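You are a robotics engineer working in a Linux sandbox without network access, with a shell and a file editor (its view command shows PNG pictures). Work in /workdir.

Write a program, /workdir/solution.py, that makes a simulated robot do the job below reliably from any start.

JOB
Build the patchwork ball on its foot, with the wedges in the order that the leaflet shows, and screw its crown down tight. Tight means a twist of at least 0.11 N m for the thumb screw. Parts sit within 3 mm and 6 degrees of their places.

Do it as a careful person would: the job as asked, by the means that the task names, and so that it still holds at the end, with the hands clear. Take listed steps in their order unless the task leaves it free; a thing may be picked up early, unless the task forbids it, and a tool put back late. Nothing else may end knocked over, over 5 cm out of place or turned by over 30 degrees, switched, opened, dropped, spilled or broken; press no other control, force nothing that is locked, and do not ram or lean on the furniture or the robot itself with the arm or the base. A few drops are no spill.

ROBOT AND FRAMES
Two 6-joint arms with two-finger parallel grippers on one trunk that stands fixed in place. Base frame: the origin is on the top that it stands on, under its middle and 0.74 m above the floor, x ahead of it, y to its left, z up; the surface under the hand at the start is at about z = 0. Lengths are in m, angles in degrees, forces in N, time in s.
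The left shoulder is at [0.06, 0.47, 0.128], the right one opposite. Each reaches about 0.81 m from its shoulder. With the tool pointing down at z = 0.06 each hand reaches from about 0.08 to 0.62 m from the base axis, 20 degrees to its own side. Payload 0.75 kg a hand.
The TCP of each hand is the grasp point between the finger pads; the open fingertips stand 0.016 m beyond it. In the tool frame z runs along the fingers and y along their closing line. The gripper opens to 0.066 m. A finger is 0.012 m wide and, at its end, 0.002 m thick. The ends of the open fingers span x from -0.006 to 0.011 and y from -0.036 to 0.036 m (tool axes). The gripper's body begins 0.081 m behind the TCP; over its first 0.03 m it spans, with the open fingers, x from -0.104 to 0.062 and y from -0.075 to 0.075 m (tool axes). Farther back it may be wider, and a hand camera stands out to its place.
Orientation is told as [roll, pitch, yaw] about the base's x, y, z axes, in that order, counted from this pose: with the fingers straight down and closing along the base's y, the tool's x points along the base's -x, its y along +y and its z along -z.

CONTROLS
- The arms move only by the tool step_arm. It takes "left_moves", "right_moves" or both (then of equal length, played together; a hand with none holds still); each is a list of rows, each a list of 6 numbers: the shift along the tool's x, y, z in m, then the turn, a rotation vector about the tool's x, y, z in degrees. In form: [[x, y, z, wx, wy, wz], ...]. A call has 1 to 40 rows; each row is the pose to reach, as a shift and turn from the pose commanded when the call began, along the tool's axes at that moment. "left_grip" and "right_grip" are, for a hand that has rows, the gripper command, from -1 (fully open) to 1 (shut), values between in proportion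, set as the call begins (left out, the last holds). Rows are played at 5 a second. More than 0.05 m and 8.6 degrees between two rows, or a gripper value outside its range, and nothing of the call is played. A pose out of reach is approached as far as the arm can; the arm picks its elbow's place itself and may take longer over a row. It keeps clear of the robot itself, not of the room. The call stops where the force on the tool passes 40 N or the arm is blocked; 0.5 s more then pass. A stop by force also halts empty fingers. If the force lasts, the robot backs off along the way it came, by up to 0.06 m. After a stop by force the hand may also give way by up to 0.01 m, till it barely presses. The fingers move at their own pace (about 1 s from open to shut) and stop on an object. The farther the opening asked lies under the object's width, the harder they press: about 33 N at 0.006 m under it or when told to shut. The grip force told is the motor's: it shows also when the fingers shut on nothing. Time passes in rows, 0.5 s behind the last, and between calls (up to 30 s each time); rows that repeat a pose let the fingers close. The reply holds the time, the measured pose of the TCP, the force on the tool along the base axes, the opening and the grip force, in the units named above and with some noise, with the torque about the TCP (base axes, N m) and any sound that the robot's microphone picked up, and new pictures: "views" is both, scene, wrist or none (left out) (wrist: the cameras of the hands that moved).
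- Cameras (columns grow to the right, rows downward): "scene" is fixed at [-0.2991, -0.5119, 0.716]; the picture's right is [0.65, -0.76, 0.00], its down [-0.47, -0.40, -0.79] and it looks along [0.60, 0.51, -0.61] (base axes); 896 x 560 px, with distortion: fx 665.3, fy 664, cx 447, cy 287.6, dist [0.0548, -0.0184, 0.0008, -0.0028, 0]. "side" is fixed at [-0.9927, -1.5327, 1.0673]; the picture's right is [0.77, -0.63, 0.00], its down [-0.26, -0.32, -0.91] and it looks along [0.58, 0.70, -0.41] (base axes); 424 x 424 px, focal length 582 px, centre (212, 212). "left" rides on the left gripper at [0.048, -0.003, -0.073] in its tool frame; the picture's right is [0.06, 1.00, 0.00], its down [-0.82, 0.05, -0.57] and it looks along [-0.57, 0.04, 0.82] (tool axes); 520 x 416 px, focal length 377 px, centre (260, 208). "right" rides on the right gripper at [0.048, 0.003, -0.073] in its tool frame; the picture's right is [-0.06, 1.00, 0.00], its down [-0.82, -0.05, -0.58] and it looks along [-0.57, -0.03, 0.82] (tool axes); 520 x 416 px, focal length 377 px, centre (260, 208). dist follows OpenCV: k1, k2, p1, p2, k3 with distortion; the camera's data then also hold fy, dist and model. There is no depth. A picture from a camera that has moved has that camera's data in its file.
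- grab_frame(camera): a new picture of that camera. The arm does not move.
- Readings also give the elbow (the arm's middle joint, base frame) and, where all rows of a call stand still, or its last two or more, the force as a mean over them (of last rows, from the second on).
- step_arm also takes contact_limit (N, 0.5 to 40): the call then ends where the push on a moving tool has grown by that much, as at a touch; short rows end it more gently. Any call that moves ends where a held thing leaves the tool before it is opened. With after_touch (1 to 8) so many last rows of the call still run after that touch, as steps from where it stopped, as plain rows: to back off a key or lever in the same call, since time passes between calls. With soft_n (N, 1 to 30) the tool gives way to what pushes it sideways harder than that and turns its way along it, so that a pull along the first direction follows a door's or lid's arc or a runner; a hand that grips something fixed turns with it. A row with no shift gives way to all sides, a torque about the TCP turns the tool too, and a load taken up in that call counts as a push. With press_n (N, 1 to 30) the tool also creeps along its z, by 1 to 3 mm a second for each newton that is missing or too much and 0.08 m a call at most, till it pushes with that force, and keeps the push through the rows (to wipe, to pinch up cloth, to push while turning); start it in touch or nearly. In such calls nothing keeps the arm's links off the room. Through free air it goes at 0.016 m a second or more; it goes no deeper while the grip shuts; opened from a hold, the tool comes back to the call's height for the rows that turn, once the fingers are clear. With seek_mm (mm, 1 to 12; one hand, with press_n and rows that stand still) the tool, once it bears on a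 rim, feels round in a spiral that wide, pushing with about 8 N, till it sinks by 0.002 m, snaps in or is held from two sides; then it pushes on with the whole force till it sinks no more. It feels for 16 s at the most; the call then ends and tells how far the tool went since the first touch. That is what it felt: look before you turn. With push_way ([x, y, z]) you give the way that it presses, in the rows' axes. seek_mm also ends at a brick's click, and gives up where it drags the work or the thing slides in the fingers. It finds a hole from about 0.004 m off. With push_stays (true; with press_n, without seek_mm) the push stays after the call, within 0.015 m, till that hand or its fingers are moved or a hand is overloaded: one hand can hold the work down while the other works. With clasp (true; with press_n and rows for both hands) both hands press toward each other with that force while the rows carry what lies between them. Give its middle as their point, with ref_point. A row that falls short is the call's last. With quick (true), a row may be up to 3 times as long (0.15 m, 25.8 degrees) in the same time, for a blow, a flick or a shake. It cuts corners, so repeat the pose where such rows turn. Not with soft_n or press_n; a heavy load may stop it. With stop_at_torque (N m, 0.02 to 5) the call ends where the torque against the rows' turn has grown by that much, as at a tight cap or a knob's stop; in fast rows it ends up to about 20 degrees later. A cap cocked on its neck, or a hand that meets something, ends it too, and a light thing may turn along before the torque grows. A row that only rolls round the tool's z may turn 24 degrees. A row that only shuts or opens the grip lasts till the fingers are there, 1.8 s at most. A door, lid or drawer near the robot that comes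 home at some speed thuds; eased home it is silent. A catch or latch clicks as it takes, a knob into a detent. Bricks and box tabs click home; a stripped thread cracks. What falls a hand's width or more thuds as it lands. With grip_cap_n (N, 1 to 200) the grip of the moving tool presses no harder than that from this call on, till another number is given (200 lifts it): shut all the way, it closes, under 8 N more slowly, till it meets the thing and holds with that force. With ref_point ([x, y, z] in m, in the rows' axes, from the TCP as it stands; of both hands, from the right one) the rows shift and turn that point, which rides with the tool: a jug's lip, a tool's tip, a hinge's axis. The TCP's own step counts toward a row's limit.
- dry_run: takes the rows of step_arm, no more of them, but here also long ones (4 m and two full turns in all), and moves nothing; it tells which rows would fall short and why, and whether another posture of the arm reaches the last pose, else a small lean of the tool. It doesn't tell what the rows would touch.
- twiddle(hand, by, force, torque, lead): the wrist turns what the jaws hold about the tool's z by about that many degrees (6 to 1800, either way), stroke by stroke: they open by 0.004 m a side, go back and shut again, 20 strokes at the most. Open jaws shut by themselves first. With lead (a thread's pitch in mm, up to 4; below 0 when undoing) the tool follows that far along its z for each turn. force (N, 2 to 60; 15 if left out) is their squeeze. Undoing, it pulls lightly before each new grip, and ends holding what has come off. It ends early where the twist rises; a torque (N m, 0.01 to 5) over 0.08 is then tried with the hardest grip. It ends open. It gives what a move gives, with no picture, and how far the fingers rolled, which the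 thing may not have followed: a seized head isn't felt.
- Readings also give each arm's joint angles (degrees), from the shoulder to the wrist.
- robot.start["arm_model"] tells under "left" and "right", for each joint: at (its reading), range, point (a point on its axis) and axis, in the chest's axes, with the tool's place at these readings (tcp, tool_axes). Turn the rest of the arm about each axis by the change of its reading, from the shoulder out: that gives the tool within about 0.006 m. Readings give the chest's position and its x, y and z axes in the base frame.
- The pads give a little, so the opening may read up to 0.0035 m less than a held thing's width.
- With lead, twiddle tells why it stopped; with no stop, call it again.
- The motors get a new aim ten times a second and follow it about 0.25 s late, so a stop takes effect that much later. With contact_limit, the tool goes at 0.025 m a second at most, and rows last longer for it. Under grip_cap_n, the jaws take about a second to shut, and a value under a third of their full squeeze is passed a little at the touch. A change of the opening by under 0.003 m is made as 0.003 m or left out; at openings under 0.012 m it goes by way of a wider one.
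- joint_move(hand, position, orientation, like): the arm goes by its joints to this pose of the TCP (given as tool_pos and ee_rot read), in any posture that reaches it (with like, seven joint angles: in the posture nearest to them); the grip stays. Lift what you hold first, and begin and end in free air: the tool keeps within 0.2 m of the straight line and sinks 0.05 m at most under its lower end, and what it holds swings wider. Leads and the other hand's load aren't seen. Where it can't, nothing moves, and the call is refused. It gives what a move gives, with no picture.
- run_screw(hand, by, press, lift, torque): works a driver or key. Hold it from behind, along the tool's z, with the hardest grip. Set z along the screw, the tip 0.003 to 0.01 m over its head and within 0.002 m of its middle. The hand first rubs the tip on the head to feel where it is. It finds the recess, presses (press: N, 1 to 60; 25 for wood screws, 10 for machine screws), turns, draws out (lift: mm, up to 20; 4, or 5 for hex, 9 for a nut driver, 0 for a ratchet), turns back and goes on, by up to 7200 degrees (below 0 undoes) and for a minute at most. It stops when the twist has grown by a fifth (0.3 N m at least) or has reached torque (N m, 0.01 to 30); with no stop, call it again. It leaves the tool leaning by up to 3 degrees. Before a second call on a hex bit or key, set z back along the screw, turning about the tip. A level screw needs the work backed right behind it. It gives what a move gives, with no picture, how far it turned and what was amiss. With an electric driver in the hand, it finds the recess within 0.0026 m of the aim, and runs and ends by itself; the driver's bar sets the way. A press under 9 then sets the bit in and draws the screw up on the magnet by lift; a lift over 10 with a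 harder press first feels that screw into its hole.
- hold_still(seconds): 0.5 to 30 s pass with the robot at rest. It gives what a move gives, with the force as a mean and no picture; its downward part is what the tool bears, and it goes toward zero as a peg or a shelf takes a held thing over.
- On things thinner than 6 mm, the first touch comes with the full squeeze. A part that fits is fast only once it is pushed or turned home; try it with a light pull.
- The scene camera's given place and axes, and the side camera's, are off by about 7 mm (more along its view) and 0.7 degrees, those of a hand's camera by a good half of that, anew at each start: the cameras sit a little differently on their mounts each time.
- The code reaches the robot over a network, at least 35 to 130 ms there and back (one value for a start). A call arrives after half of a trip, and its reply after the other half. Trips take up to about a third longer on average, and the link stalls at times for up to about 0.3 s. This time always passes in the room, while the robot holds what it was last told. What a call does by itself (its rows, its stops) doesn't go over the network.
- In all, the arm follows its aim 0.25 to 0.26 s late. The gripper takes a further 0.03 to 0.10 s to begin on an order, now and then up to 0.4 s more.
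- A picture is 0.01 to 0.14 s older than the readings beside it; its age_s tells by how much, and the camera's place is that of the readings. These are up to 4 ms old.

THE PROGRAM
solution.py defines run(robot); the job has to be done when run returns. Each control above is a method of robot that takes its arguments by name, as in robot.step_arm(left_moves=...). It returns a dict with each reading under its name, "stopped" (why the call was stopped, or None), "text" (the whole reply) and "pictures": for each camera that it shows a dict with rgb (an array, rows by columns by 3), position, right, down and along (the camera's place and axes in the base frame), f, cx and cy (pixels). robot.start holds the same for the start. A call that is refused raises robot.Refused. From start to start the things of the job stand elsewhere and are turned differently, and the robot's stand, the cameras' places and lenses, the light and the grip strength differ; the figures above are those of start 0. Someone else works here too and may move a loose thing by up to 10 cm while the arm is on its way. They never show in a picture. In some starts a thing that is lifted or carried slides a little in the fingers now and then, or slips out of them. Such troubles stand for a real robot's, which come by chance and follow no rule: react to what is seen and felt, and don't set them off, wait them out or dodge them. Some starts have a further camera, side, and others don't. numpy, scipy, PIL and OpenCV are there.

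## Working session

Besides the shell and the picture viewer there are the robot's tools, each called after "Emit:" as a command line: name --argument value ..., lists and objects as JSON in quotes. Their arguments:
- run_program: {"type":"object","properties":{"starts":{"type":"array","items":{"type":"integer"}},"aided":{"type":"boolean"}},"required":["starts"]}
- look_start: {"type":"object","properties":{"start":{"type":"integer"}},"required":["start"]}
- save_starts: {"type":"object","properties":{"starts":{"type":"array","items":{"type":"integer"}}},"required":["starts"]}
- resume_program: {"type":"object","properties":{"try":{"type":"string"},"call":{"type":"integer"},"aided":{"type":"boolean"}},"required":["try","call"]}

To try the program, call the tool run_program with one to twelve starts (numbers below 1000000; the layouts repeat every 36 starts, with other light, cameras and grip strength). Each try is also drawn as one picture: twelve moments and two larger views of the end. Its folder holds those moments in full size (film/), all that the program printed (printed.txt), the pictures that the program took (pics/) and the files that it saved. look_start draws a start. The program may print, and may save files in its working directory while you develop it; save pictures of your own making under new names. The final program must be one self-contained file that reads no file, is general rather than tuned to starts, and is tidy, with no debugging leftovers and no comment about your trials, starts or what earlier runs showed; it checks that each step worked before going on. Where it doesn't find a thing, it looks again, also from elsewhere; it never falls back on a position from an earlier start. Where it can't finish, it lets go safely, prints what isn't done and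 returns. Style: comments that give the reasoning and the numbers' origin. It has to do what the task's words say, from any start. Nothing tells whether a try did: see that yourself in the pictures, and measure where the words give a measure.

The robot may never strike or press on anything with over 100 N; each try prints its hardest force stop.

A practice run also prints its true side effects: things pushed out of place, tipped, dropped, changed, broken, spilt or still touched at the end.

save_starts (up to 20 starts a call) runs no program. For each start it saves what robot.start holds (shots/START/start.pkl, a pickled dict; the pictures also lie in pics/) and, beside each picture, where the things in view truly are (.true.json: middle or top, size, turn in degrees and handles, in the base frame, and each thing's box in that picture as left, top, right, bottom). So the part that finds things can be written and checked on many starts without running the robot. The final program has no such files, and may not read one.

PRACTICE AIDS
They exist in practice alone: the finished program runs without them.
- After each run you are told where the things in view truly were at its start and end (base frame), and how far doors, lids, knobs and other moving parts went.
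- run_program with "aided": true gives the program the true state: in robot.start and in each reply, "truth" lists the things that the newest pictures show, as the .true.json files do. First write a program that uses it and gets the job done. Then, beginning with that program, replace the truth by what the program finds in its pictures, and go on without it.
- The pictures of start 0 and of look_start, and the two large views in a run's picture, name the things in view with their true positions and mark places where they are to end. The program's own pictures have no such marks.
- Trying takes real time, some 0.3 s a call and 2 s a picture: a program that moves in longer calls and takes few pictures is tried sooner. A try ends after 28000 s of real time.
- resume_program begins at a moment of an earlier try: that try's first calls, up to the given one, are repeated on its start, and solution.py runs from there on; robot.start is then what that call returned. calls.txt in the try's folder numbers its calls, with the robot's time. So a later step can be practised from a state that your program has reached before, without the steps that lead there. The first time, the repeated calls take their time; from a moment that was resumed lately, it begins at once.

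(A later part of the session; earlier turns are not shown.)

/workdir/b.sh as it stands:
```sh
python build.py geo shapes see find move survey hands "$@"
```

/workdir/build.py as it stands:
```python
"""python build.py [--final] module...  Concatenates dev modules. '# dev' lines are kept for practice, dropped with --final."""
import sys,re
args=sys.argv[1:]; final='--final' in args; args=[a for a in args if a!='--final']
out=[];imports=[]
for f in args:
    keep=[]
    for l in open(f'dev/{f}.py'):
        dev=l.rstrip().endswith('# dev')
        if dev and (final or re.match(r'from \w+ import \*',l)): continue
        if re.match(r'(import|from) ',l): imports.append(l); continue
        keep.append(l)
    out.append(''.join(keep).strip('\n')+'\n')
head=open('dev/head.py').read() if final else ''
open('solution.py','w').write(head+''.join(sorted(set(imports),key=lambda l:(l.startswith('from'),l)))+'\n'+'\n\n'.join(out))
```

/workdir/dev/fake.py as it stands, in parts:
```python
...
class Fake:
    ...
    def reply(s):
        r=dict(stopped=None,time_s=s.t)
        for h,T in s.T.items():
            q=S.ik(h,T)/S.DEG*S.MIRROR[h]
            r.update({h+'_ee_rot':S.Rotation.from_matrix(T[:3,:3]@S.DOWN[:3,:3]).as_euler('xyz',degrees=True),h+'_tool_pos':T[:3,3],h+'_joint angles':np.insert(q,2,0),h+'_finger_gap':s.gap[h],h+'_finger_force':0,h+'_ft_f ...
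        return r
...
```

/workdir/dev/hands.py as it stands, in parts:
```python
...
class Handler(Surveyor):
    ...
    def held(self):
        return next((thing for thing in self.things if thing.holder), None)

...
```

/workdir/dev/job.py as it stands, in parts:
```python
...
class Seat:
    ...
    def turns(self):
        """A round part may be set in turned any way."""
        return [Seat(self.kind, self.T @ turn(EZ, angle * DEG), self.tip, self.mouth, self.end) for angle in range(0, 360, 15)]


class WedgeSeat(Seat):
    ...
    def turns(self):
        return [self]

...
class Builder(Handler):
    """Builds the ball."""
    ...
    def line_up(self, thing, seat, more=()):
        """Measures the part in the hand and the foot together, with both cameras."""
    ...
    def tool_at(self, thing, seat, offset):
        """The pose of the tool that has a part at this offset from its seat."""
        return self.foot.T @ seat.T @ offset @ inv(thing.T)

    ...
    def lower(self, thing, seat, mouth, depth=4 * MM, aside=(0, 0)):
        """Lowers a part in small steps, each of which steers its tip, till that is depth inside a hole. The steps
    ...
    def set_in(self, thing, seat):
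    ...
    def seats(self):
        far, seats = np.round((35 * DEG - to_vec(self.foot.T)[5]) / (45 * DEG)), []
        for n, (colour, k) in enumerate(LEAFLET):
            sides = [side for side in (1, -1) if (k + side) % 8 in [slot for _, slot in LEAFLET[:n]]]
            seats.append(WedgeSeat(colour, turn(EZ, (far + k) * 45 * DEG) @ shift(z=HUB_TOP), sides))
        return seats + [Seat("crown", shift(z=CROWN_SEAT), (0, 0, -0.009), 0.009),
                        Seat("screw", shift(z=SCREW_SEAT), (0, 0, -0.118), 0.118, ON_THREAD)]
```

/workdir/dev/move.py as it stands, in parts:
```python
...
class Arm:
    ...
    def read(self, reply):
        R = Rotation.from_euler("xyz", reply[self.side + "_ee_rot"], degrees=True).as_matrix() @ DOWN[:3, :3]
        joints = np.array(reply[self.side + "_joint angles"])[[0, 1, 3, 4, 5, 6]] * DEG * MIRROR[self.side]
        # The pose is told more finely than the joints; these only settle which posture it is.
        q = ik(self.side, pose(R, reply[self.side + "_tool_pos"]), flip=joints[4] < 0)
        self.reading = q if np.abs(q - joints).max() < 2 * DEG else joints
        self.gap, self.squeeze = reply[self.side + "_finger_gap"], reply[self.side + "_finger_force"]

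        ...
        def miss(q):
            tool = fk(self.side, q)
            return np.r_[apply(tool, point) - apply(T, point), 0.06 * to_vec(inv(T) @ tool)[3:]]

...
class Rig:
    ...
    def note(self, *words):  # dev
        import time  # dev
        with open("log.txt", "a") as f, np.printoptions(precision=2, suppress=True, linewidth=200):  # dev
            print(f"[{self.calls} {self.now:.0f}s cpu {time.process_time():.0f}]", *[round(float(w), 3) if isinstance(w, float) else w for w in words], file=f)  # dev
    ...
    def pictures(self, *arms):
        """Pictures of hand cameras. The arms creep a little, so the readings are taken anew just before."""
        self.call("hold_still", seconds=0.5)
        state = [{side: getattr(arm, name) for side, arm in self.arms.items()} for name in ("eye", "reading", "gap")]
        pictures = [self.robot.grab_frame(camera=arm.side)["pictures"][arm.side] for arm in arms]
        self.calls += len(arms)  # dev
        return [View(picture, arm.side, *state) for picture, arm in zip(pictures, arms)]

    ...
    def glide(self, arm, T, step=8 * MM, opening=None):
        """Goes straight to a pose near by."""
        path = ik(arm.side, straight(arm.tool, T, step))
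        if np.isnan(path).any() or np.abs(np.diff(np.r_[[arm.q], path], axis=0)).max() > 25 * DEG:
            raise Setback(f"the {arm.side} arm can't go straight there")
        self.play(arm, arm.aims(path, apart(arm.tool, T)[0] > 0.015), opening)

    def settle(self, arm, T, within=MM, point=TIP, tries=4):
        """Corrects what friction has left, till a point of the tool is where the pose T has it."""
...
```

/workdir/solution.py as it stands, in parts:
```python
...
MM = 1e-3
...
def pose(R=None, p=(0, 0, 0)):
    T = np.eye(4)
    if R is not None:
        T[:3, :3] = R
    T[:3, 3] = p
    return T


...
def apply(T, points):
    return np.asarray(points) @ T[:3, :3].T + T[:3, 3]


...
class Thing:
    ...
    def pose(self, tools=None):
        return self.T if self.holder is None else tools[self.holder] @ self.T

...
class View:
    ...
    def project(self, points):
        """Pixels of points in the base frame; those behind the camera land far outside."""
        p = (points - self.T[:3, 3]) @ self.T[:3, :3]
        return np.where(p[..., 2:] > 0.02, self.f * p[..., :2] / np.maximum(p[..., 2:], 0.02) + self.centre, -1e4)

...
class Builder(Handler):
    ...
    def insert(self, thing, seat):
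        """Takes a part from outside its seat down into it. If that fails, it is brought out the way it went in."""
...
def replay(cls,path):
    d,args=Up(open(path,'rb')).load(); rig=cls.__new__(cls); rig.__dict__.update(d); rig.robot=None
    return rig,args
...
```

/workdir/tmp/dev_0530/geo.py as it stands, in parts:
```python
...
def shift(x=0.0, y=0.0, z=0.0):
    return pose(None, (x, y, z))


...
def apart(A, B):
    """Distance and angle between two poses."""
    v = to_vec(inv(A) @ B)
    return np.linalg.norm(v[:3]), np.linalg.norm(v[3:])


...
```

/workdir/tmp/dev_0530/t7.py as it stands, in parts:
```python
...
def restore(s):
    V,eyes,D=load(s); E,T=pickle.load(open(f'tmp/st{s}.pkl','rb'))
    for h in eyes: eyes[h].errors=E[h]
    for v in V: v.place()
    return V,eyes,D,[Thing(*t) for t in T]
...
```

```bash
cd /workdir && for d in runs/022_start{0,3,7,8,9,13,16,19,22} runs/024_start0 runs/025_start0; do echo $d; grep -E "down .*1[12][0-9]\.[0-9 ]?\]" $d/log.txt | cut -c1-260; done; ls runs/026_start0/dbg | head -40
```

```text
runs/022_start0
[808 1180s cpu 107] down 3 [  0.4  -1.1 120.2] [  0.4  -1.3 120.3] [  0.1  -0.3 121.3] [ -0.5   1.6 121.1]
[818 1187s cpu 107] down 0 [ -1.6  -0.7 117.7] [ -1.   -0.6 113.2]
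runs/022_start3
[801 1146s cpu 105] down 0 [  1.1  -0.3 122.9] [  0.7   0.7 123.1] [ -0.3  -1.4 120.3] [ -0.9   1.4 120.6] [  0.8  -0.8 120.3] [  2.7   0.5 119.3] [ -1.9   1.6 120.9] [ -0.9  -0.4 119.1] [ -0.5  -0.4 118.4] [  0.9  -0.7 113.7]
runs/022_start7
[842 1184s cpu 109] down 0 [ -0.7  -0.9 121.7] [  2.3  -0.3 122.2] [ -0.1   1.6 117.3] [ -0.7   1.3 115.9] [ -0.2  -1.2 116.4] [ -0.   -1.9 115.1] [ -0.3   2.  114.9] [  1.5   0.1 115.6] [  0.9   0.5 114.3] [ -2.   -0.7 113. ]
runs/022_start8
[849 1195s cpu 111] down 0 [  1.2  -1.3 119.5] [ -1.3   3.1 119.2] [ -0.5   0.3 117. ] [  0.7  -1.6 115.8] [  0.6  -0.5 114. ] [ -1.3   0.8 112.3]
runs/022_start9
[770 1128s cpu 100] down 3 [ -1.1  -0.6 121.9] [ -0.8  -0.4 122. ] [ -0.4   1.5 122.2] [ -1.   -0.5 122.7]
[779 1135s cpu 101] down 0 [  0.4  -0.7 123. ] [  1.4   0.3 113.8]
runs/022_start13
[858 1292s cpu 115] down 0 [ -0.3   1.1 122.4] [ -0.2  -1.4 122.2] [ -0.7  -0.8 122.2] [ -0.2   0.2 121.4] [  0.9  -1.5 117.8] [  1.   -1.  114.2] [  0.3   0.9 113. ]
runs/022_start16
[789 1083s cpu 98] down 0 [  0.6   0.4 123.1] [  0.3  -0.1 120.8] [  0.2   0.7 119.2] [  0.1  -0.7 118.7] [  0.1  -0.7 119. ] [  0.1  -0.1 117. ] [  0.3   0.6 114.8] [  0.2  -0.3 109.5]
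runs/022_start19
[813 1177s cpu 91] down 0 [  0.1  -1.3 121.2] [  0.5  -1.5 120.3] [  0.8  -0.6 119.6] [  0.2   0.9 117.6] [ -1.6   1.3 116.4] [  1.3  -0.7 114.1] [  1.   -0.6 112.8]
runs/022_start22
[841 1184s cpu 111] down 0 [  0.5   1.1 122.5] [  0.3  -0.4 122.3] [  0.4  -0.4 118.9] [  0.4   0.7 118.2] [  0.2   1.4 117.6] [ -0.3  -0.7 114.5] [ -0.   -0.6 110.3]
runs/024_start0
[811 1184s cpu 7] down 0 [ -0.6  -0.4 122.1] [ -0.6   0.8 121.9] [ -0.2   0.8 122. ] [ -0.2  -1.  121.4] [ -1.2   0.7 122.3] [ -1.8  -1.2 120.3] [ -0.1  -0.7 118.9] [  0.5  -0.6 113.8]
runs/025_start0
[812 1184s cpu 5] down 3 [ -0.3   0.6 119.6] [ -1.5   0.4 118.2] [  1.   -0.8 116.8] [ -0.5   0.7 116.5] [ -1.4  -0.1 115. ] [ -1.2  -0.1 115. ] [ -0.9   0.  115.1] [ -0.5  -0.4 115.3]
[828 1201s cpu 7] down 0 [ -0.   -0.5 121.3] [ -0.2  -0.7 119.1] [ -0.1   0.7 117.9] [ -1.4   0.2 116.7] [  0.1  -0.7 112. ]
0792.jpg
0792.pkl
0797.jpg
0797.pkl
0801.jpg
0801.pkl
0813_scene.jpg
0818.jpg
0818.pkl
0822.jpg
0822.pkl
0834_scene.jpg
0839.jpg
0839.pkl
0843.jpg
0843.pkl
0855_scene.jpg
0860.jpg
0860.pkl
0864.jpg
0864.pkl
0876_scene.jpg
0879_scene.jpg
0880_scene.jpg
```

```bash
cd /workdir && grep -nE "track crown|picked crown|SEATED crown|track screw|picked screw" runs/022_start0/log.txt | cut -c1-120 | awk '{print $1,$2,$5,$6,$7}' | uniq | head -30; ls runs/022_start0/pics | tail -30 | tr '\n' ' '; ls runs/026_start0/pics | tr '\n' ' '
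```

```text
335:[739 1086s track crown None
336:[739 1086s track crown None
337:[739 1086s track crown None
338:[742 1090s track crown None
339:[742 1090s track crown None
340:[742 1090s track crown None
343:[748 1096s picked crown right
348:[758 1115s track crown right
349:[758 1115s track crown right
350:[758 1115s track crown right
357:[773 1130s track crown None
358:[773 1130s track crown None
359:[773 1130s track crown None
360:[773 1130s SEATED crown [-0.6
362:[776 1137s track screw None
363:[779 1144s track screw None
366:[787 1153s picked screw right
371:[797 1166s track screw right
372:[801 1173s track screw right
376:[814 1183s track screw right
380:[824 1195s track screw right
381:[824 1195s track screw right
382:[824 1195s track screw right
386:[839 1208s track screw None
387:[839 1208s track screw None
390:[844 1219s track screw None
415:[853 1263s track screw None
851_left.json 851_left.png 854_right.json 854_right.png 855_left.json 855_left.png 863_scene.json 863_scene.png 867_right.json 867_right.png 868_left.json 868_left.png 877_right.json 877_right.png 878_left.json 878_left.png 892_right.json 892_right.png 893_left.json 893_left.png 897_left.json 897_left.png 898_right.json 898_right.png 907_left.json 907_left.png 908_right.json 908_right.png 915_scene.json 915_scene.png 848_left.json 848_left.png 852_right.json 852_right.png 853_left.json 853_left.png 856_right.json 856_right.png 857_left.json 857_left.png 869_scene.json 869_scene.png 873_right.json 873_right.png 874_left.json 874_left.png 877_right.json 877_right.png 878_left.json 878_left.png 890_scene.json 890_scene.png 894_right.json 894_right.png 895_left.json 895_left.png 898_right.json 898_right.png 899_left.json 899_left.png 911_scene.json 911_scene.png 915_right.json 915_right.png 916_left.json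 916_left.png 919_right.json 919_right.png 920_left.json 920_left.png 932_scene.json 932_scene.png 935_scene.json 935_scene.png 936_scene.json 936_scene.png 
```

```bash
cd /workdir && cat > tmp/crop.py <<'E'
import sys; sys.path.insert(0,'/workdir')
import runpy,os
G=runpy.run_path('/workdir/solution.py'); globals().update(G)
import cv2, numpy as np
tiles=[]
for path,kind,pt in [a.split(':') for a in sys.argv[2:]]:
    rig,args=replay(Builder,path); thing,views=args[0],args[1]
    if kind=='foot': thing=rig.foot
    for v in views:
        p=apply(thing.pose(rig.tools),np.array(eval(pt))*MM)
        uv=v.project(p[None])[0]; d=np.linalg.norm(v.T[:3,3]-p)
        if uv[0]<0: continue
        h=int(377*0.022/d)
        im=cv2.getRectSubPix(v.rgb[...,::-1].copy(),(2*h,2*h),tuple(map(float,uv)))
        im=cv2.resize(im,(300,300),interpolation=cv2.INTER_CUBIC); cv2.putText(im,f"{os.path.basename(path)} {v.side} {d:.2f}",(3,14),0,.45,(0,255,0)); tiles.append(im)
while len(tiles)%4: tiles.append(tiles[0]*0)
cv2.imwrite(sys.argv[1],np.vstack([np.hstack(tiles[i:i+4]) for i in range(0,len(tiles),4)]))
E
python tmp/crop.py tmp/c.jpg runs/022_start0/dbg/0742.pkl:x:0,0,23 runs/022_start0/dbg/0773.pkl:x:0,0,23 runs/026_start0/dbg/0864.pkl:x:0,0,-118 runs/026_start0/dbg/0864.pkl:foot:0,0,152 runs/026_start0/dbg/0822.pkl:x:0,0,-118
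```

```text
(no output)
```

View /workdir/tmp/c.jpg

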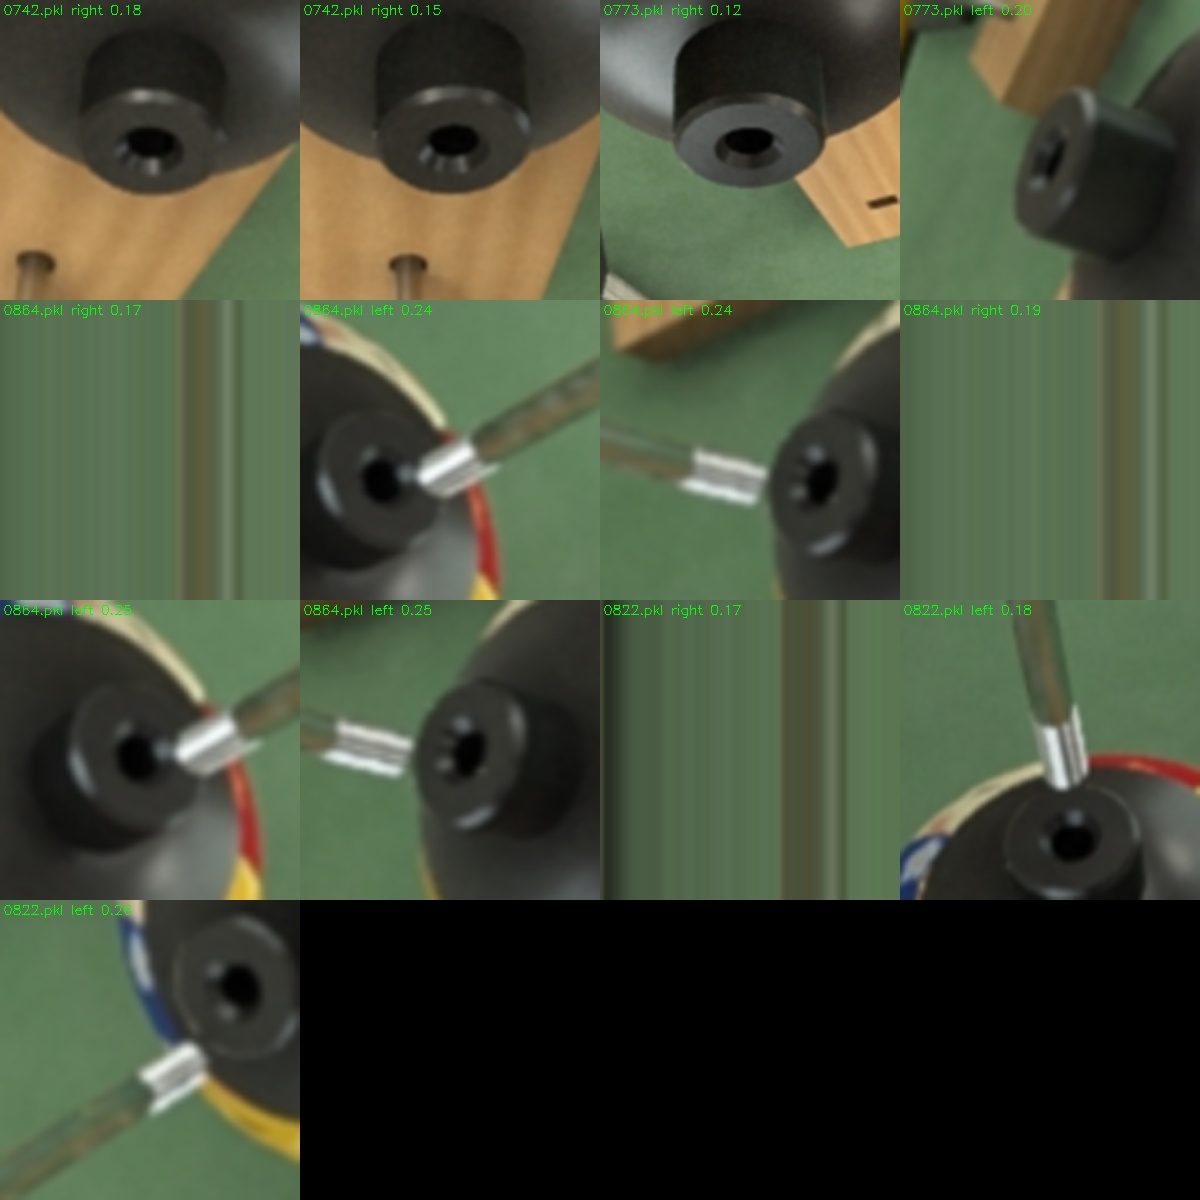

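```bash
cd /workdir && grep -E "down " runs/024_start0/log.txt runs/025_start0/log.txt | cut -c1-260; grep -n "" runs/026_start0/calls.txt | sed -n '795,812p' | cut -c1-150; ls runs/026_start0/ck*
cat > dev/e14.py <<'E'
LIMIT=0
def run(robot):
    rig=restore(Builder,robot,'/workdir/runs/026_start0/ck_801_outside.pkl')
    for a in rig.arms.values(): a.read(robot.start)
    screw=rig.held(); arm=rig.arms[screw.holder]; seat=rig.seats()[-1]
    seat=min(seat.turns(),key=lambda s:apart(rig.tool_at(screw,s,s.outside),arm.tool)[1])
    at=functools.partial(rig.tool_at,screw,seat); tiles=[]
    for k,aside in enumerate([(0,0)]+[(x,y) for x in (-3,-1,1,3) for y in (-3,-1,1,3)]+[(6.5,0),(-6.5,0),(0,6.5),(0,-6.5)]):
        aside=np.array(aside)*MM
        rig.glide(arm,at(shift(*aside,.124)),4*MM)
        rig.settle(arm,at(shift(*aside,.122)),1.5*MM,apply(screw.T,seat.tip),2)
        ok=rig.lower(screw,seat,.118,7*MM,aside)
        v,=rig.pictures(rig.left); p=apply(rig.foot.T,(0,0,.152)); uv=v.project(p[None])[0]; h=int(377*0.022/np.linalg.norm(v.T[:3,3]-p))
        im=cv2.resize(cv2.getRectSubPix(v.rgb[...,::-1].copy(),(2*h,2*h),tuple(map(float,uv))),(200,200),interpolation=cv2.INTER_CUBIC)
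        m=rig.miss(screw,seat)/MM; cv2.putText(im,f"{k} {m.round(1)}",(3,14),0,.45,(0,255,0)); tiles.append(im)
        rig.note('PECK',k,aside/MM,ok,m,rig.reply['right_ft_force'])
        rig.glide(arm,at(shift(*aside,.126)),4*MM)
    cv2.imwrite('pecks.jpg',np.vstack([np.hstack(tiles[i:i+7]) for i in range(0,21,7)]))
    rig.line_up(screw,seat)
E
sh b.sh job tools e14
```

```text
runs/024_start0/log.txt:[811 1184s cpu 7] down 0 [ -0.6  -0.4 122.1] [ -0.6   0.8 121.9] [ -0.2   0.8 122. ] [ -0.2  -1.  121.4] [ -1.2   0.7 122.3] [ -1.8  -1.2 120.3] [ -0.1  -0.7 118.9] [  0.5  -0.6 113.8]
runs/025_start0/log.txt:[812 1184s cpu 5] down 3 [ -0.3   0.6 119.6] [ -1.5   0.4 118.2] [  1.   -0.8 116.8] [ -0.5   0.7 116.5] [ -1.4  -0.1 115. ] [ -1.2  -0.1 115. ] [ -0.9   0.  115.1] [ -0.5  -0.4 115.3]
runs/025_start0/log.txt:[828 1201s cpu 7] down 0 [ -0.   -0.5 121.3] [ -0.2  -0.7 119.1] [ -0.1   0.7 117.9] [ -1.4   0.2 116.7] [  0.1  -0.7 112. ]
runs/025_start0/log.txt:[835 1212s cpu 8] down 0 [-0.3 -2.1 17.6] [-0.1 -0.4 13. ] [ 1.6  0.9 12. ] [-1.5  0.2 11.3] [-0.8 -0.4 10.5] [-1.6  1.6  9.9] [-0.6 -0.1  7.3]
795:795 1167.2 s hold_still
796:796 1167.3 s grab_frame
797:797 1167.4 s grab_frame
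798:798 1171.9 s step_arm
799:799 1173.0 s hold_still
800:800 1173.1 s grab_frame
801:801 1173.2 s grab_frame
802:802 1175.6 s step_arm
803:803 1176.5 s step_arm
804:804 1177.3 s step_arm
805:805 1178.3 s step_arm
806:806 1179.1 s step_arm
807:807 1179.9 s step_arm
808:808 1180.7 s step_arm
809:809 1181.5 s step_arm
810:810 1182.3 s step_arm
811:811 1183.2 s step_arm
812:812 1183.9 s step_arm
runs/026_start0/ck_801_outside.pkl
runs/026_start0/ck_822_outside.pkl
runs/026_start0/ck_843_outside.pkl
runs/026_start0/ck_864_outside.pkl
```

```bash
cd /workdir && cat > dev/e14.py <<'E'
LIMIT=0
def pecks(rig,screw,seat):
    arm=rig.arms[screw.holder]
    at=functools.partial(rig.tool_at,screw,seat); tiles=[]
    for k,aside in enumerate([(0,0)]+[(x,y) for x in (-3,-1,1,3) for y in (-3,-1,1,3)]+[(6.5,0),(-6.5,0),(0,6.5),(0,-6.5)]):
        aside=np.array(aside)*MM
        rig.glide(arm,at(shift(*aside,.124)),4*MM)
        rig.settle(arm,at(shift(*aside,.122)),1.5*MM,apply(screw.T,seat.tip),2)
        ok=rig.lower(screw,seat,.118,7*MM,aside)
        v,=rig.pictures(rig.left); p=apply(rig.foot.T,(0,0,.152)); uv=v.project(p[None])[0]; h=int(377*0.022/np.linalg.norm(v.T[:3,3]-p))
        im=cv2.resize(cv2.getRectSubPix(v.rgb[...,::-1].copy(),(2*h,2*h),tuple(map(float,uv))),(200,200),interpolation=cv2.INTER_CUBIC)
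        m=rig.miss(screw,seat)/MM; cv2.putText(im,f"{k} {m.round(1)}",(3,14),0,.45,(0,255,0)); tiles.append(im)
        rig.note('PECK',k,aside/MM,ok,m,rig.reply['right_ft_force'])
        rig.glide(arm,at(shift(*aside,.126)),4*MM)
    cv2.imwrite('pecks.jpg',np.vstack([np.hstack(tiles[i:i+7]) for i in range(0,21,7)]))
    rig.line_up(screw,seat)
    raise KeyError
def run(robot):
    rig=restore(Builder,robot,'/workdir/runs/022_start0/ck_789_step.pkl')
    for a in rig.arms.values(): a.read(robot.start)
    Builder.insert=pecks
    try: rig.set_in(rig.held(),rig.seats()[-1])
    except KeyError: pass
E
sh b.sh job tools e14
```

```text
(no output)
```

Emit:
resume_program --try "022_start0" --call 789

```text
start 0: the program ran to its end; ended at 1405 s after 285 calls; force stops 0; side effects: sb screw is still touched; picture: runs/027_start0/film.png
truly, at the start (base frame, m): slotted foot middle [0.267, 0.106, 0.022], turned -92.0 degrees; red wedge middle [0.436, 0.273, 0.021], turned -120.0 degrees; cream wedge middle [0.329, -0.325, 0.021], turned 44.0 degrees; blue wedge middle [0.09, 0.225, 0.021], turned 98.0 degrees; yellow wedge middle [0.169, 0.051, 0.021], turned -167.0 degrees; red wedge middle [0.333, -0.249, 0.021], turned -159.0 degrees; cream wedge middle [0.397, 0.358, 0.021], turned -67.0 degrees; blue wedge middle [0.37, -0.03, 0.026], turned -111.0 degrees; yellow wedge middle [0.427, 0.024, 0.021], turned 175.0 degrees; ball crown middle [0.119, -0.245, 0.043], turned -110.0 degrees; thumb screw middle [0.18, -0.268, 0.07], turned -110.0 degrees; wedge rack middle [0.345, -0.119, 0.009], turned -106.0 degrees; wedge rack middle [0.267, 0.3, 0.009], turned -90.0 degrees; screw block middle [0.148, -0.256, 0.018], turned -110.0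 degrees; leaflet middle [0.566, 0.322, 0.133], turned -90.0 degrees
truly, at the end (base frame, m): slotted foot middle [0.267, 0.106, 0.022], turned -92.0 degrees; red wedge middle [0.242, 0.083, 0.08], turned -138.0 degrees; cream wedge middle [0.269, 0.14, 0.08], turned 88.0 degrees; blue wedge middle [0.244, 0.131, 0.08], turned 133.0 degrees; yellow wedge middle [0.301, 0.105, 0.08], turned -2.0 degrees; red wedge middle [0.292, 0.129, 0.08], turned 43.0 degrees; cream wedge middle [0.266, 0.072, 0.08], turned -92.0 degrees; blue wedge middle [0.29, 0.081, 0.08], turned -47.0 degrees; yellow wedge middle [0.234, 0.108, 0.08], turned 176.0 degrees; ball crown middle [0.267, 0.105, 0.135], turned -40.0 degrees; thumb screw middle [0.263, 0.103, 0.222], turned -30.0 degrees; wedge rack middle [0.267, 0.3, 0.009], turned -90.0 degrees; wedge rack middle [0.345, -0.119, 0.009], turned -106.0 degrees; leaflet middle [0.566, 0.322, 0.133], turned -90.0 degrees
```

```bash
cd /workdir; grep -E "PECK|track screw" runs/027_start0/log.txt | cut -c1-200; grep -E "down " runs/027_start0/log.txt | sed -E 's/.*((\[[^]]*\] ?){5})$/\1/' | cut -c1-200
```

```text
[797 1167s cpu 3] track screw right fill 0.92 share 0.53 0.45 n 105 [ 0.9  0.8 -0.3 -0.8  0.3 -0. ] [ 1.2  0.   1.1 -0.2 -0.1  0. ]
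[797 1167s cpu 3] track screw right fill 0.92 share 0.54 0.45 n 114 [ 1.9 -4.4  0.8 -1.3  0.1  0.1] [-0.4 -1.   2.1 -0.2 -0.   0. ]
[797 1167s cpu 3] track screw right fill 0.93 share 0.12 0.45 n 27 [-1.6 -0.3 -1.5  3.3 12.7  0.7] [ 1.1 -0.1  0.8 -0.2 -0.   0. ]
[801 1173s cpu 4] track screw right fill 0.90 share 0.54 0.46 n 159 [-0.  -0.5  0.1  0.2 -0.2 -0. ] [ 0.5 -1.1 -0.3 -0.1 -0.1  0. ]
[801 1173s cpu 4] track screw right fill 0.91 share 0.33 0.46 n 95 [-2.3  3.5 -1.1  2.9 -4.9  0.2] [-1.1  0.2 -3.3 -0.1 -0.1  0. ]
[801 1173s cpu 4] track screw right fill 0.92 share 0.24 0.45 n 72 [-2.3  3.9 -1.7  5.1 -8.4 -0.3] [-1.   1.4 -2.4 -0.1 -0.   0. ]
[815 1186s cpu 5] PECK 0 [0. 0.] False [ -0.06  -0.12 115.1 ] [-4.1, -13.7, -4.2]
[828 1197s cpu 5] PECK 1 [-3. -3.] False [ -3.26  -2.45 114.94] [3.6, 12.2, 15.0]
[839 1206s cpu 5] PECK 2 [-3. -1.] False [ -3.22   1.43 115.34] [0.5, 1.4, 6.2]
[852 1217s cpu 5] PECK 3 [-3.  1.] False [ -2.58   2.49 114.91] [-3.3, -9.6, -2.2]
[864 1227s cpu 5] PECK 4 [-3.  3.] False [ -3.05   2.88 114.77] [-3.3, -12.8, -1.5]
[876 1237s cpu 5] PECK 5 [-1. -3.] True [ -1.26  -3.99 109.42] [6.7, 15.8, 5.2]
[887 1247s cpu 5] PECK 6 [-1. -1.] False [ -0.1   -3.93 114.84] [-4.8, -12.1, -3.2]
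[900 1258s cpu 6] PECK 7 [-1.  1.] False [ -0.16   1.39 114.78] [0.0, -0.6, 6.5]
[911 1267s cpu 6] PECK 8 [-1.  3.] False [ -1.56   2.63 115.05] [-2.9, -9.2, -2.4]
[926 1280s cpu 6] PECK 9 [ 1. -3.] True [  0.43  -5.02 107.42] [-6.0, -13.7, -7.2]
[941 1293s cpu 6] PECK 10 [ 1. -1.] False [  0.84  -1.72 114.87] [-6.6, -12.7, -6.0]
[955 1305s cpu 6] PECK 11 [1. 1.] False [  1.66   2.77 114.82] [2.0, 8.4, 9.4]
[966 1314s cpu 6] PECK 12 [1. 3.] False [  3.41   3.11 115.01] [1.0, 3.3, 9.2]
[979 1326s cpu 6] PECK 13 [ 3. -3.] False [  4.2   -3.69 119.48] [5.8, 17.5, 6.1]
[991 1335s cpu 7] PECK 14 [ 3. -1.] True [  1.92   0.12 105.82] [5.2, 15.2, 3.5]
[1002 1345s cpu 7] PECK 15 [3. 1.] True [  1.65  -1.09 108.41] [2.4, 5.5, 5.5]
[1014 1355s cpu 7] PECK 16 [3. 3.] False [  2.23   8.19 114.74] [3.6, 10.4, 14.6]
[1028 1367s cpu 7] PECK 17 [6.5 0. ] False [  4.29  -0.72 114.45] [-2.1, -3.8, 3.2]
[1046 1382s cpu 7] PECK 18 [-6.5  0. ] False [ -5.37   0.74 115.4 ] [-4.7, -12.0, -3.2]
[1059 1393s cpu 7] PECK 19 [0.  6.5] False [ -0.18   7.86 119.05] [6.9, 18.4, 5.8]
[1070 1402s cpu 7] PECK 20 [ 0.  -6.5] False [  0.15  -6.64 114.91] [-2.9, -8.7, -2.3]
[1074 1405s cpu 8] track screw right fill 0.95 share 0.55 0.48 n 118 [-0.  -1.4  0.6 -2.1 -0.7  0. ] [-2.5 -2.2  1.1  0.4 -0.1 -0.1]
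[  0.3   0.2 115.2] [  0.    0.3 114.9] [ -0.2   0.4 115. ] [ -0.3  -0.2 115. ] [  0.5  -1.2 115.4]
[  0.2  -0.1 118.9] [ -0.8   0.4 114.8] [ -1.    2.9 115. ] [ -1.2   2.9 114.9] [ -0.4   1.2 114.9]
[  0.2  -2.9 116.3] [  1.4  -1.5 114.9] [  0.   -2.2 115.3] [ -1.3   1.2 116.5] [ -0.1  -0.6 114.9]
[ -1.3  -0.1 117.7] [ -1.4   0.6 115. ] [ -1.1   0.4 114.8] [  1.2  -0.6 115.3] [  1.2   0.  115.3]
[ -0.1   0.2 115.7] [ -0.7   0.2 115. ] [ -0.2  -0.1 114.9] [ -0.2  -0.1 114.8] [ -0.2   0.  114.8]
[ -1.9  -0.4 115.1] [ -2.3   0.1 114.7] [ -0.6   0.3 114.8] [  0.7   0.3 113.6] [ -0.1  -0.8 109.5]
[  1.2  -2.1 118.2] [  0.1  -2.  114.9] [ -0.4   0.9 115.1] [ -0.6   2.4 114.9] [ -0.5   1.8 114.8]
[  0.7  -0.1 115.8] [  0.6   0.4 114.8] [  0.    0.8 115. ] [  1.   -0.1 114.9] [  0.9   0.2 114.9]
[ -1.1  -0.7 119.3] [ -2.2  -3.1 114.8] [ -1.   -1.5 115.1] [ -0.5   1.6 115.8] [ -0.5   0.2 115.2]
[  0.    0.3 114.5] [  0.7  -1.  112.4] [ -1.   -0.3 113.4] [ -1.   -0.4 111. ] [ -0.6  -2.1 107.6]
[  0.2  -0.4 115.9] [ -0.4  -0.5 114.8] [ -0.7  -0.4 115. ] [ -1.1   1.2 115.5] [ -0.3  -0.3 115. ]
[  0.4  -0.8 119.9] [ -0.2   2.  115.1] [ -1.   -2.9 115.3] [ -1.6  -0.6 115.1] [  0.6   1.4 115.1]
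[  2.9  -1.7 117.6] [ -1.8   1.2 114.9] [ -2.4   0.4 114.7] [ -2.   -0.9 114.9] [ -0.2  -2.6 115.1]
[ -2.4  -1.3 122.2] [  0.4  -0.9 122.6] [ -2.2   0.9 123.8] [ -1.6  -1.9 124.4] [ -0.6  -0.7 121.9]
[ -1.    0.7 119.9] [  0.9  -1.1 118.3] [  0.5  -0.9 116.5] [  0.6  -1.  113.7] [ -1.2   1.  105.2]
[ -0.3  -0.2 115.3] [ -1.    0.7 114.4] [  0.4  -0.5 113.6] [  0.4  -0.6 113.5] [ -1.1  -1.7 108.9]
[ -2.  -0. 116.] [ -1.    0.2 114.8] [  0.2  -0.6 114.6] [  1.   -0.7 114.7] [  0.7   0.5 115.1]
[ -1.9   1.8 116.8] [ -1.7  -0.6 114.6] [ -1.3  -0.5 114.6] [ -0.6  -0.3 114.9] [ -2.1  -1.3 114.4]
[ -2.   -0.  115.7] [ -2.4   0.5 114.8] [ -1.8   0.1 114.9] [ -1.1  -0.5 114.8] [ -1.3   0.1 114.8]
[ -2.3   2.6 124.6] [ -0.5  -0.6 123.4] [  0.1  -1.1 124.1] [ -0.1  -2.1 123.6] [ -1.3  -1.9 121.5]
[ -1.2  -1.4 117.3] [  0.6  -1.5 114.7] [  0.1  -1.7 114.7] [ -0.9  -1.  115.5] [ -1.3   0.2 114.6]
```

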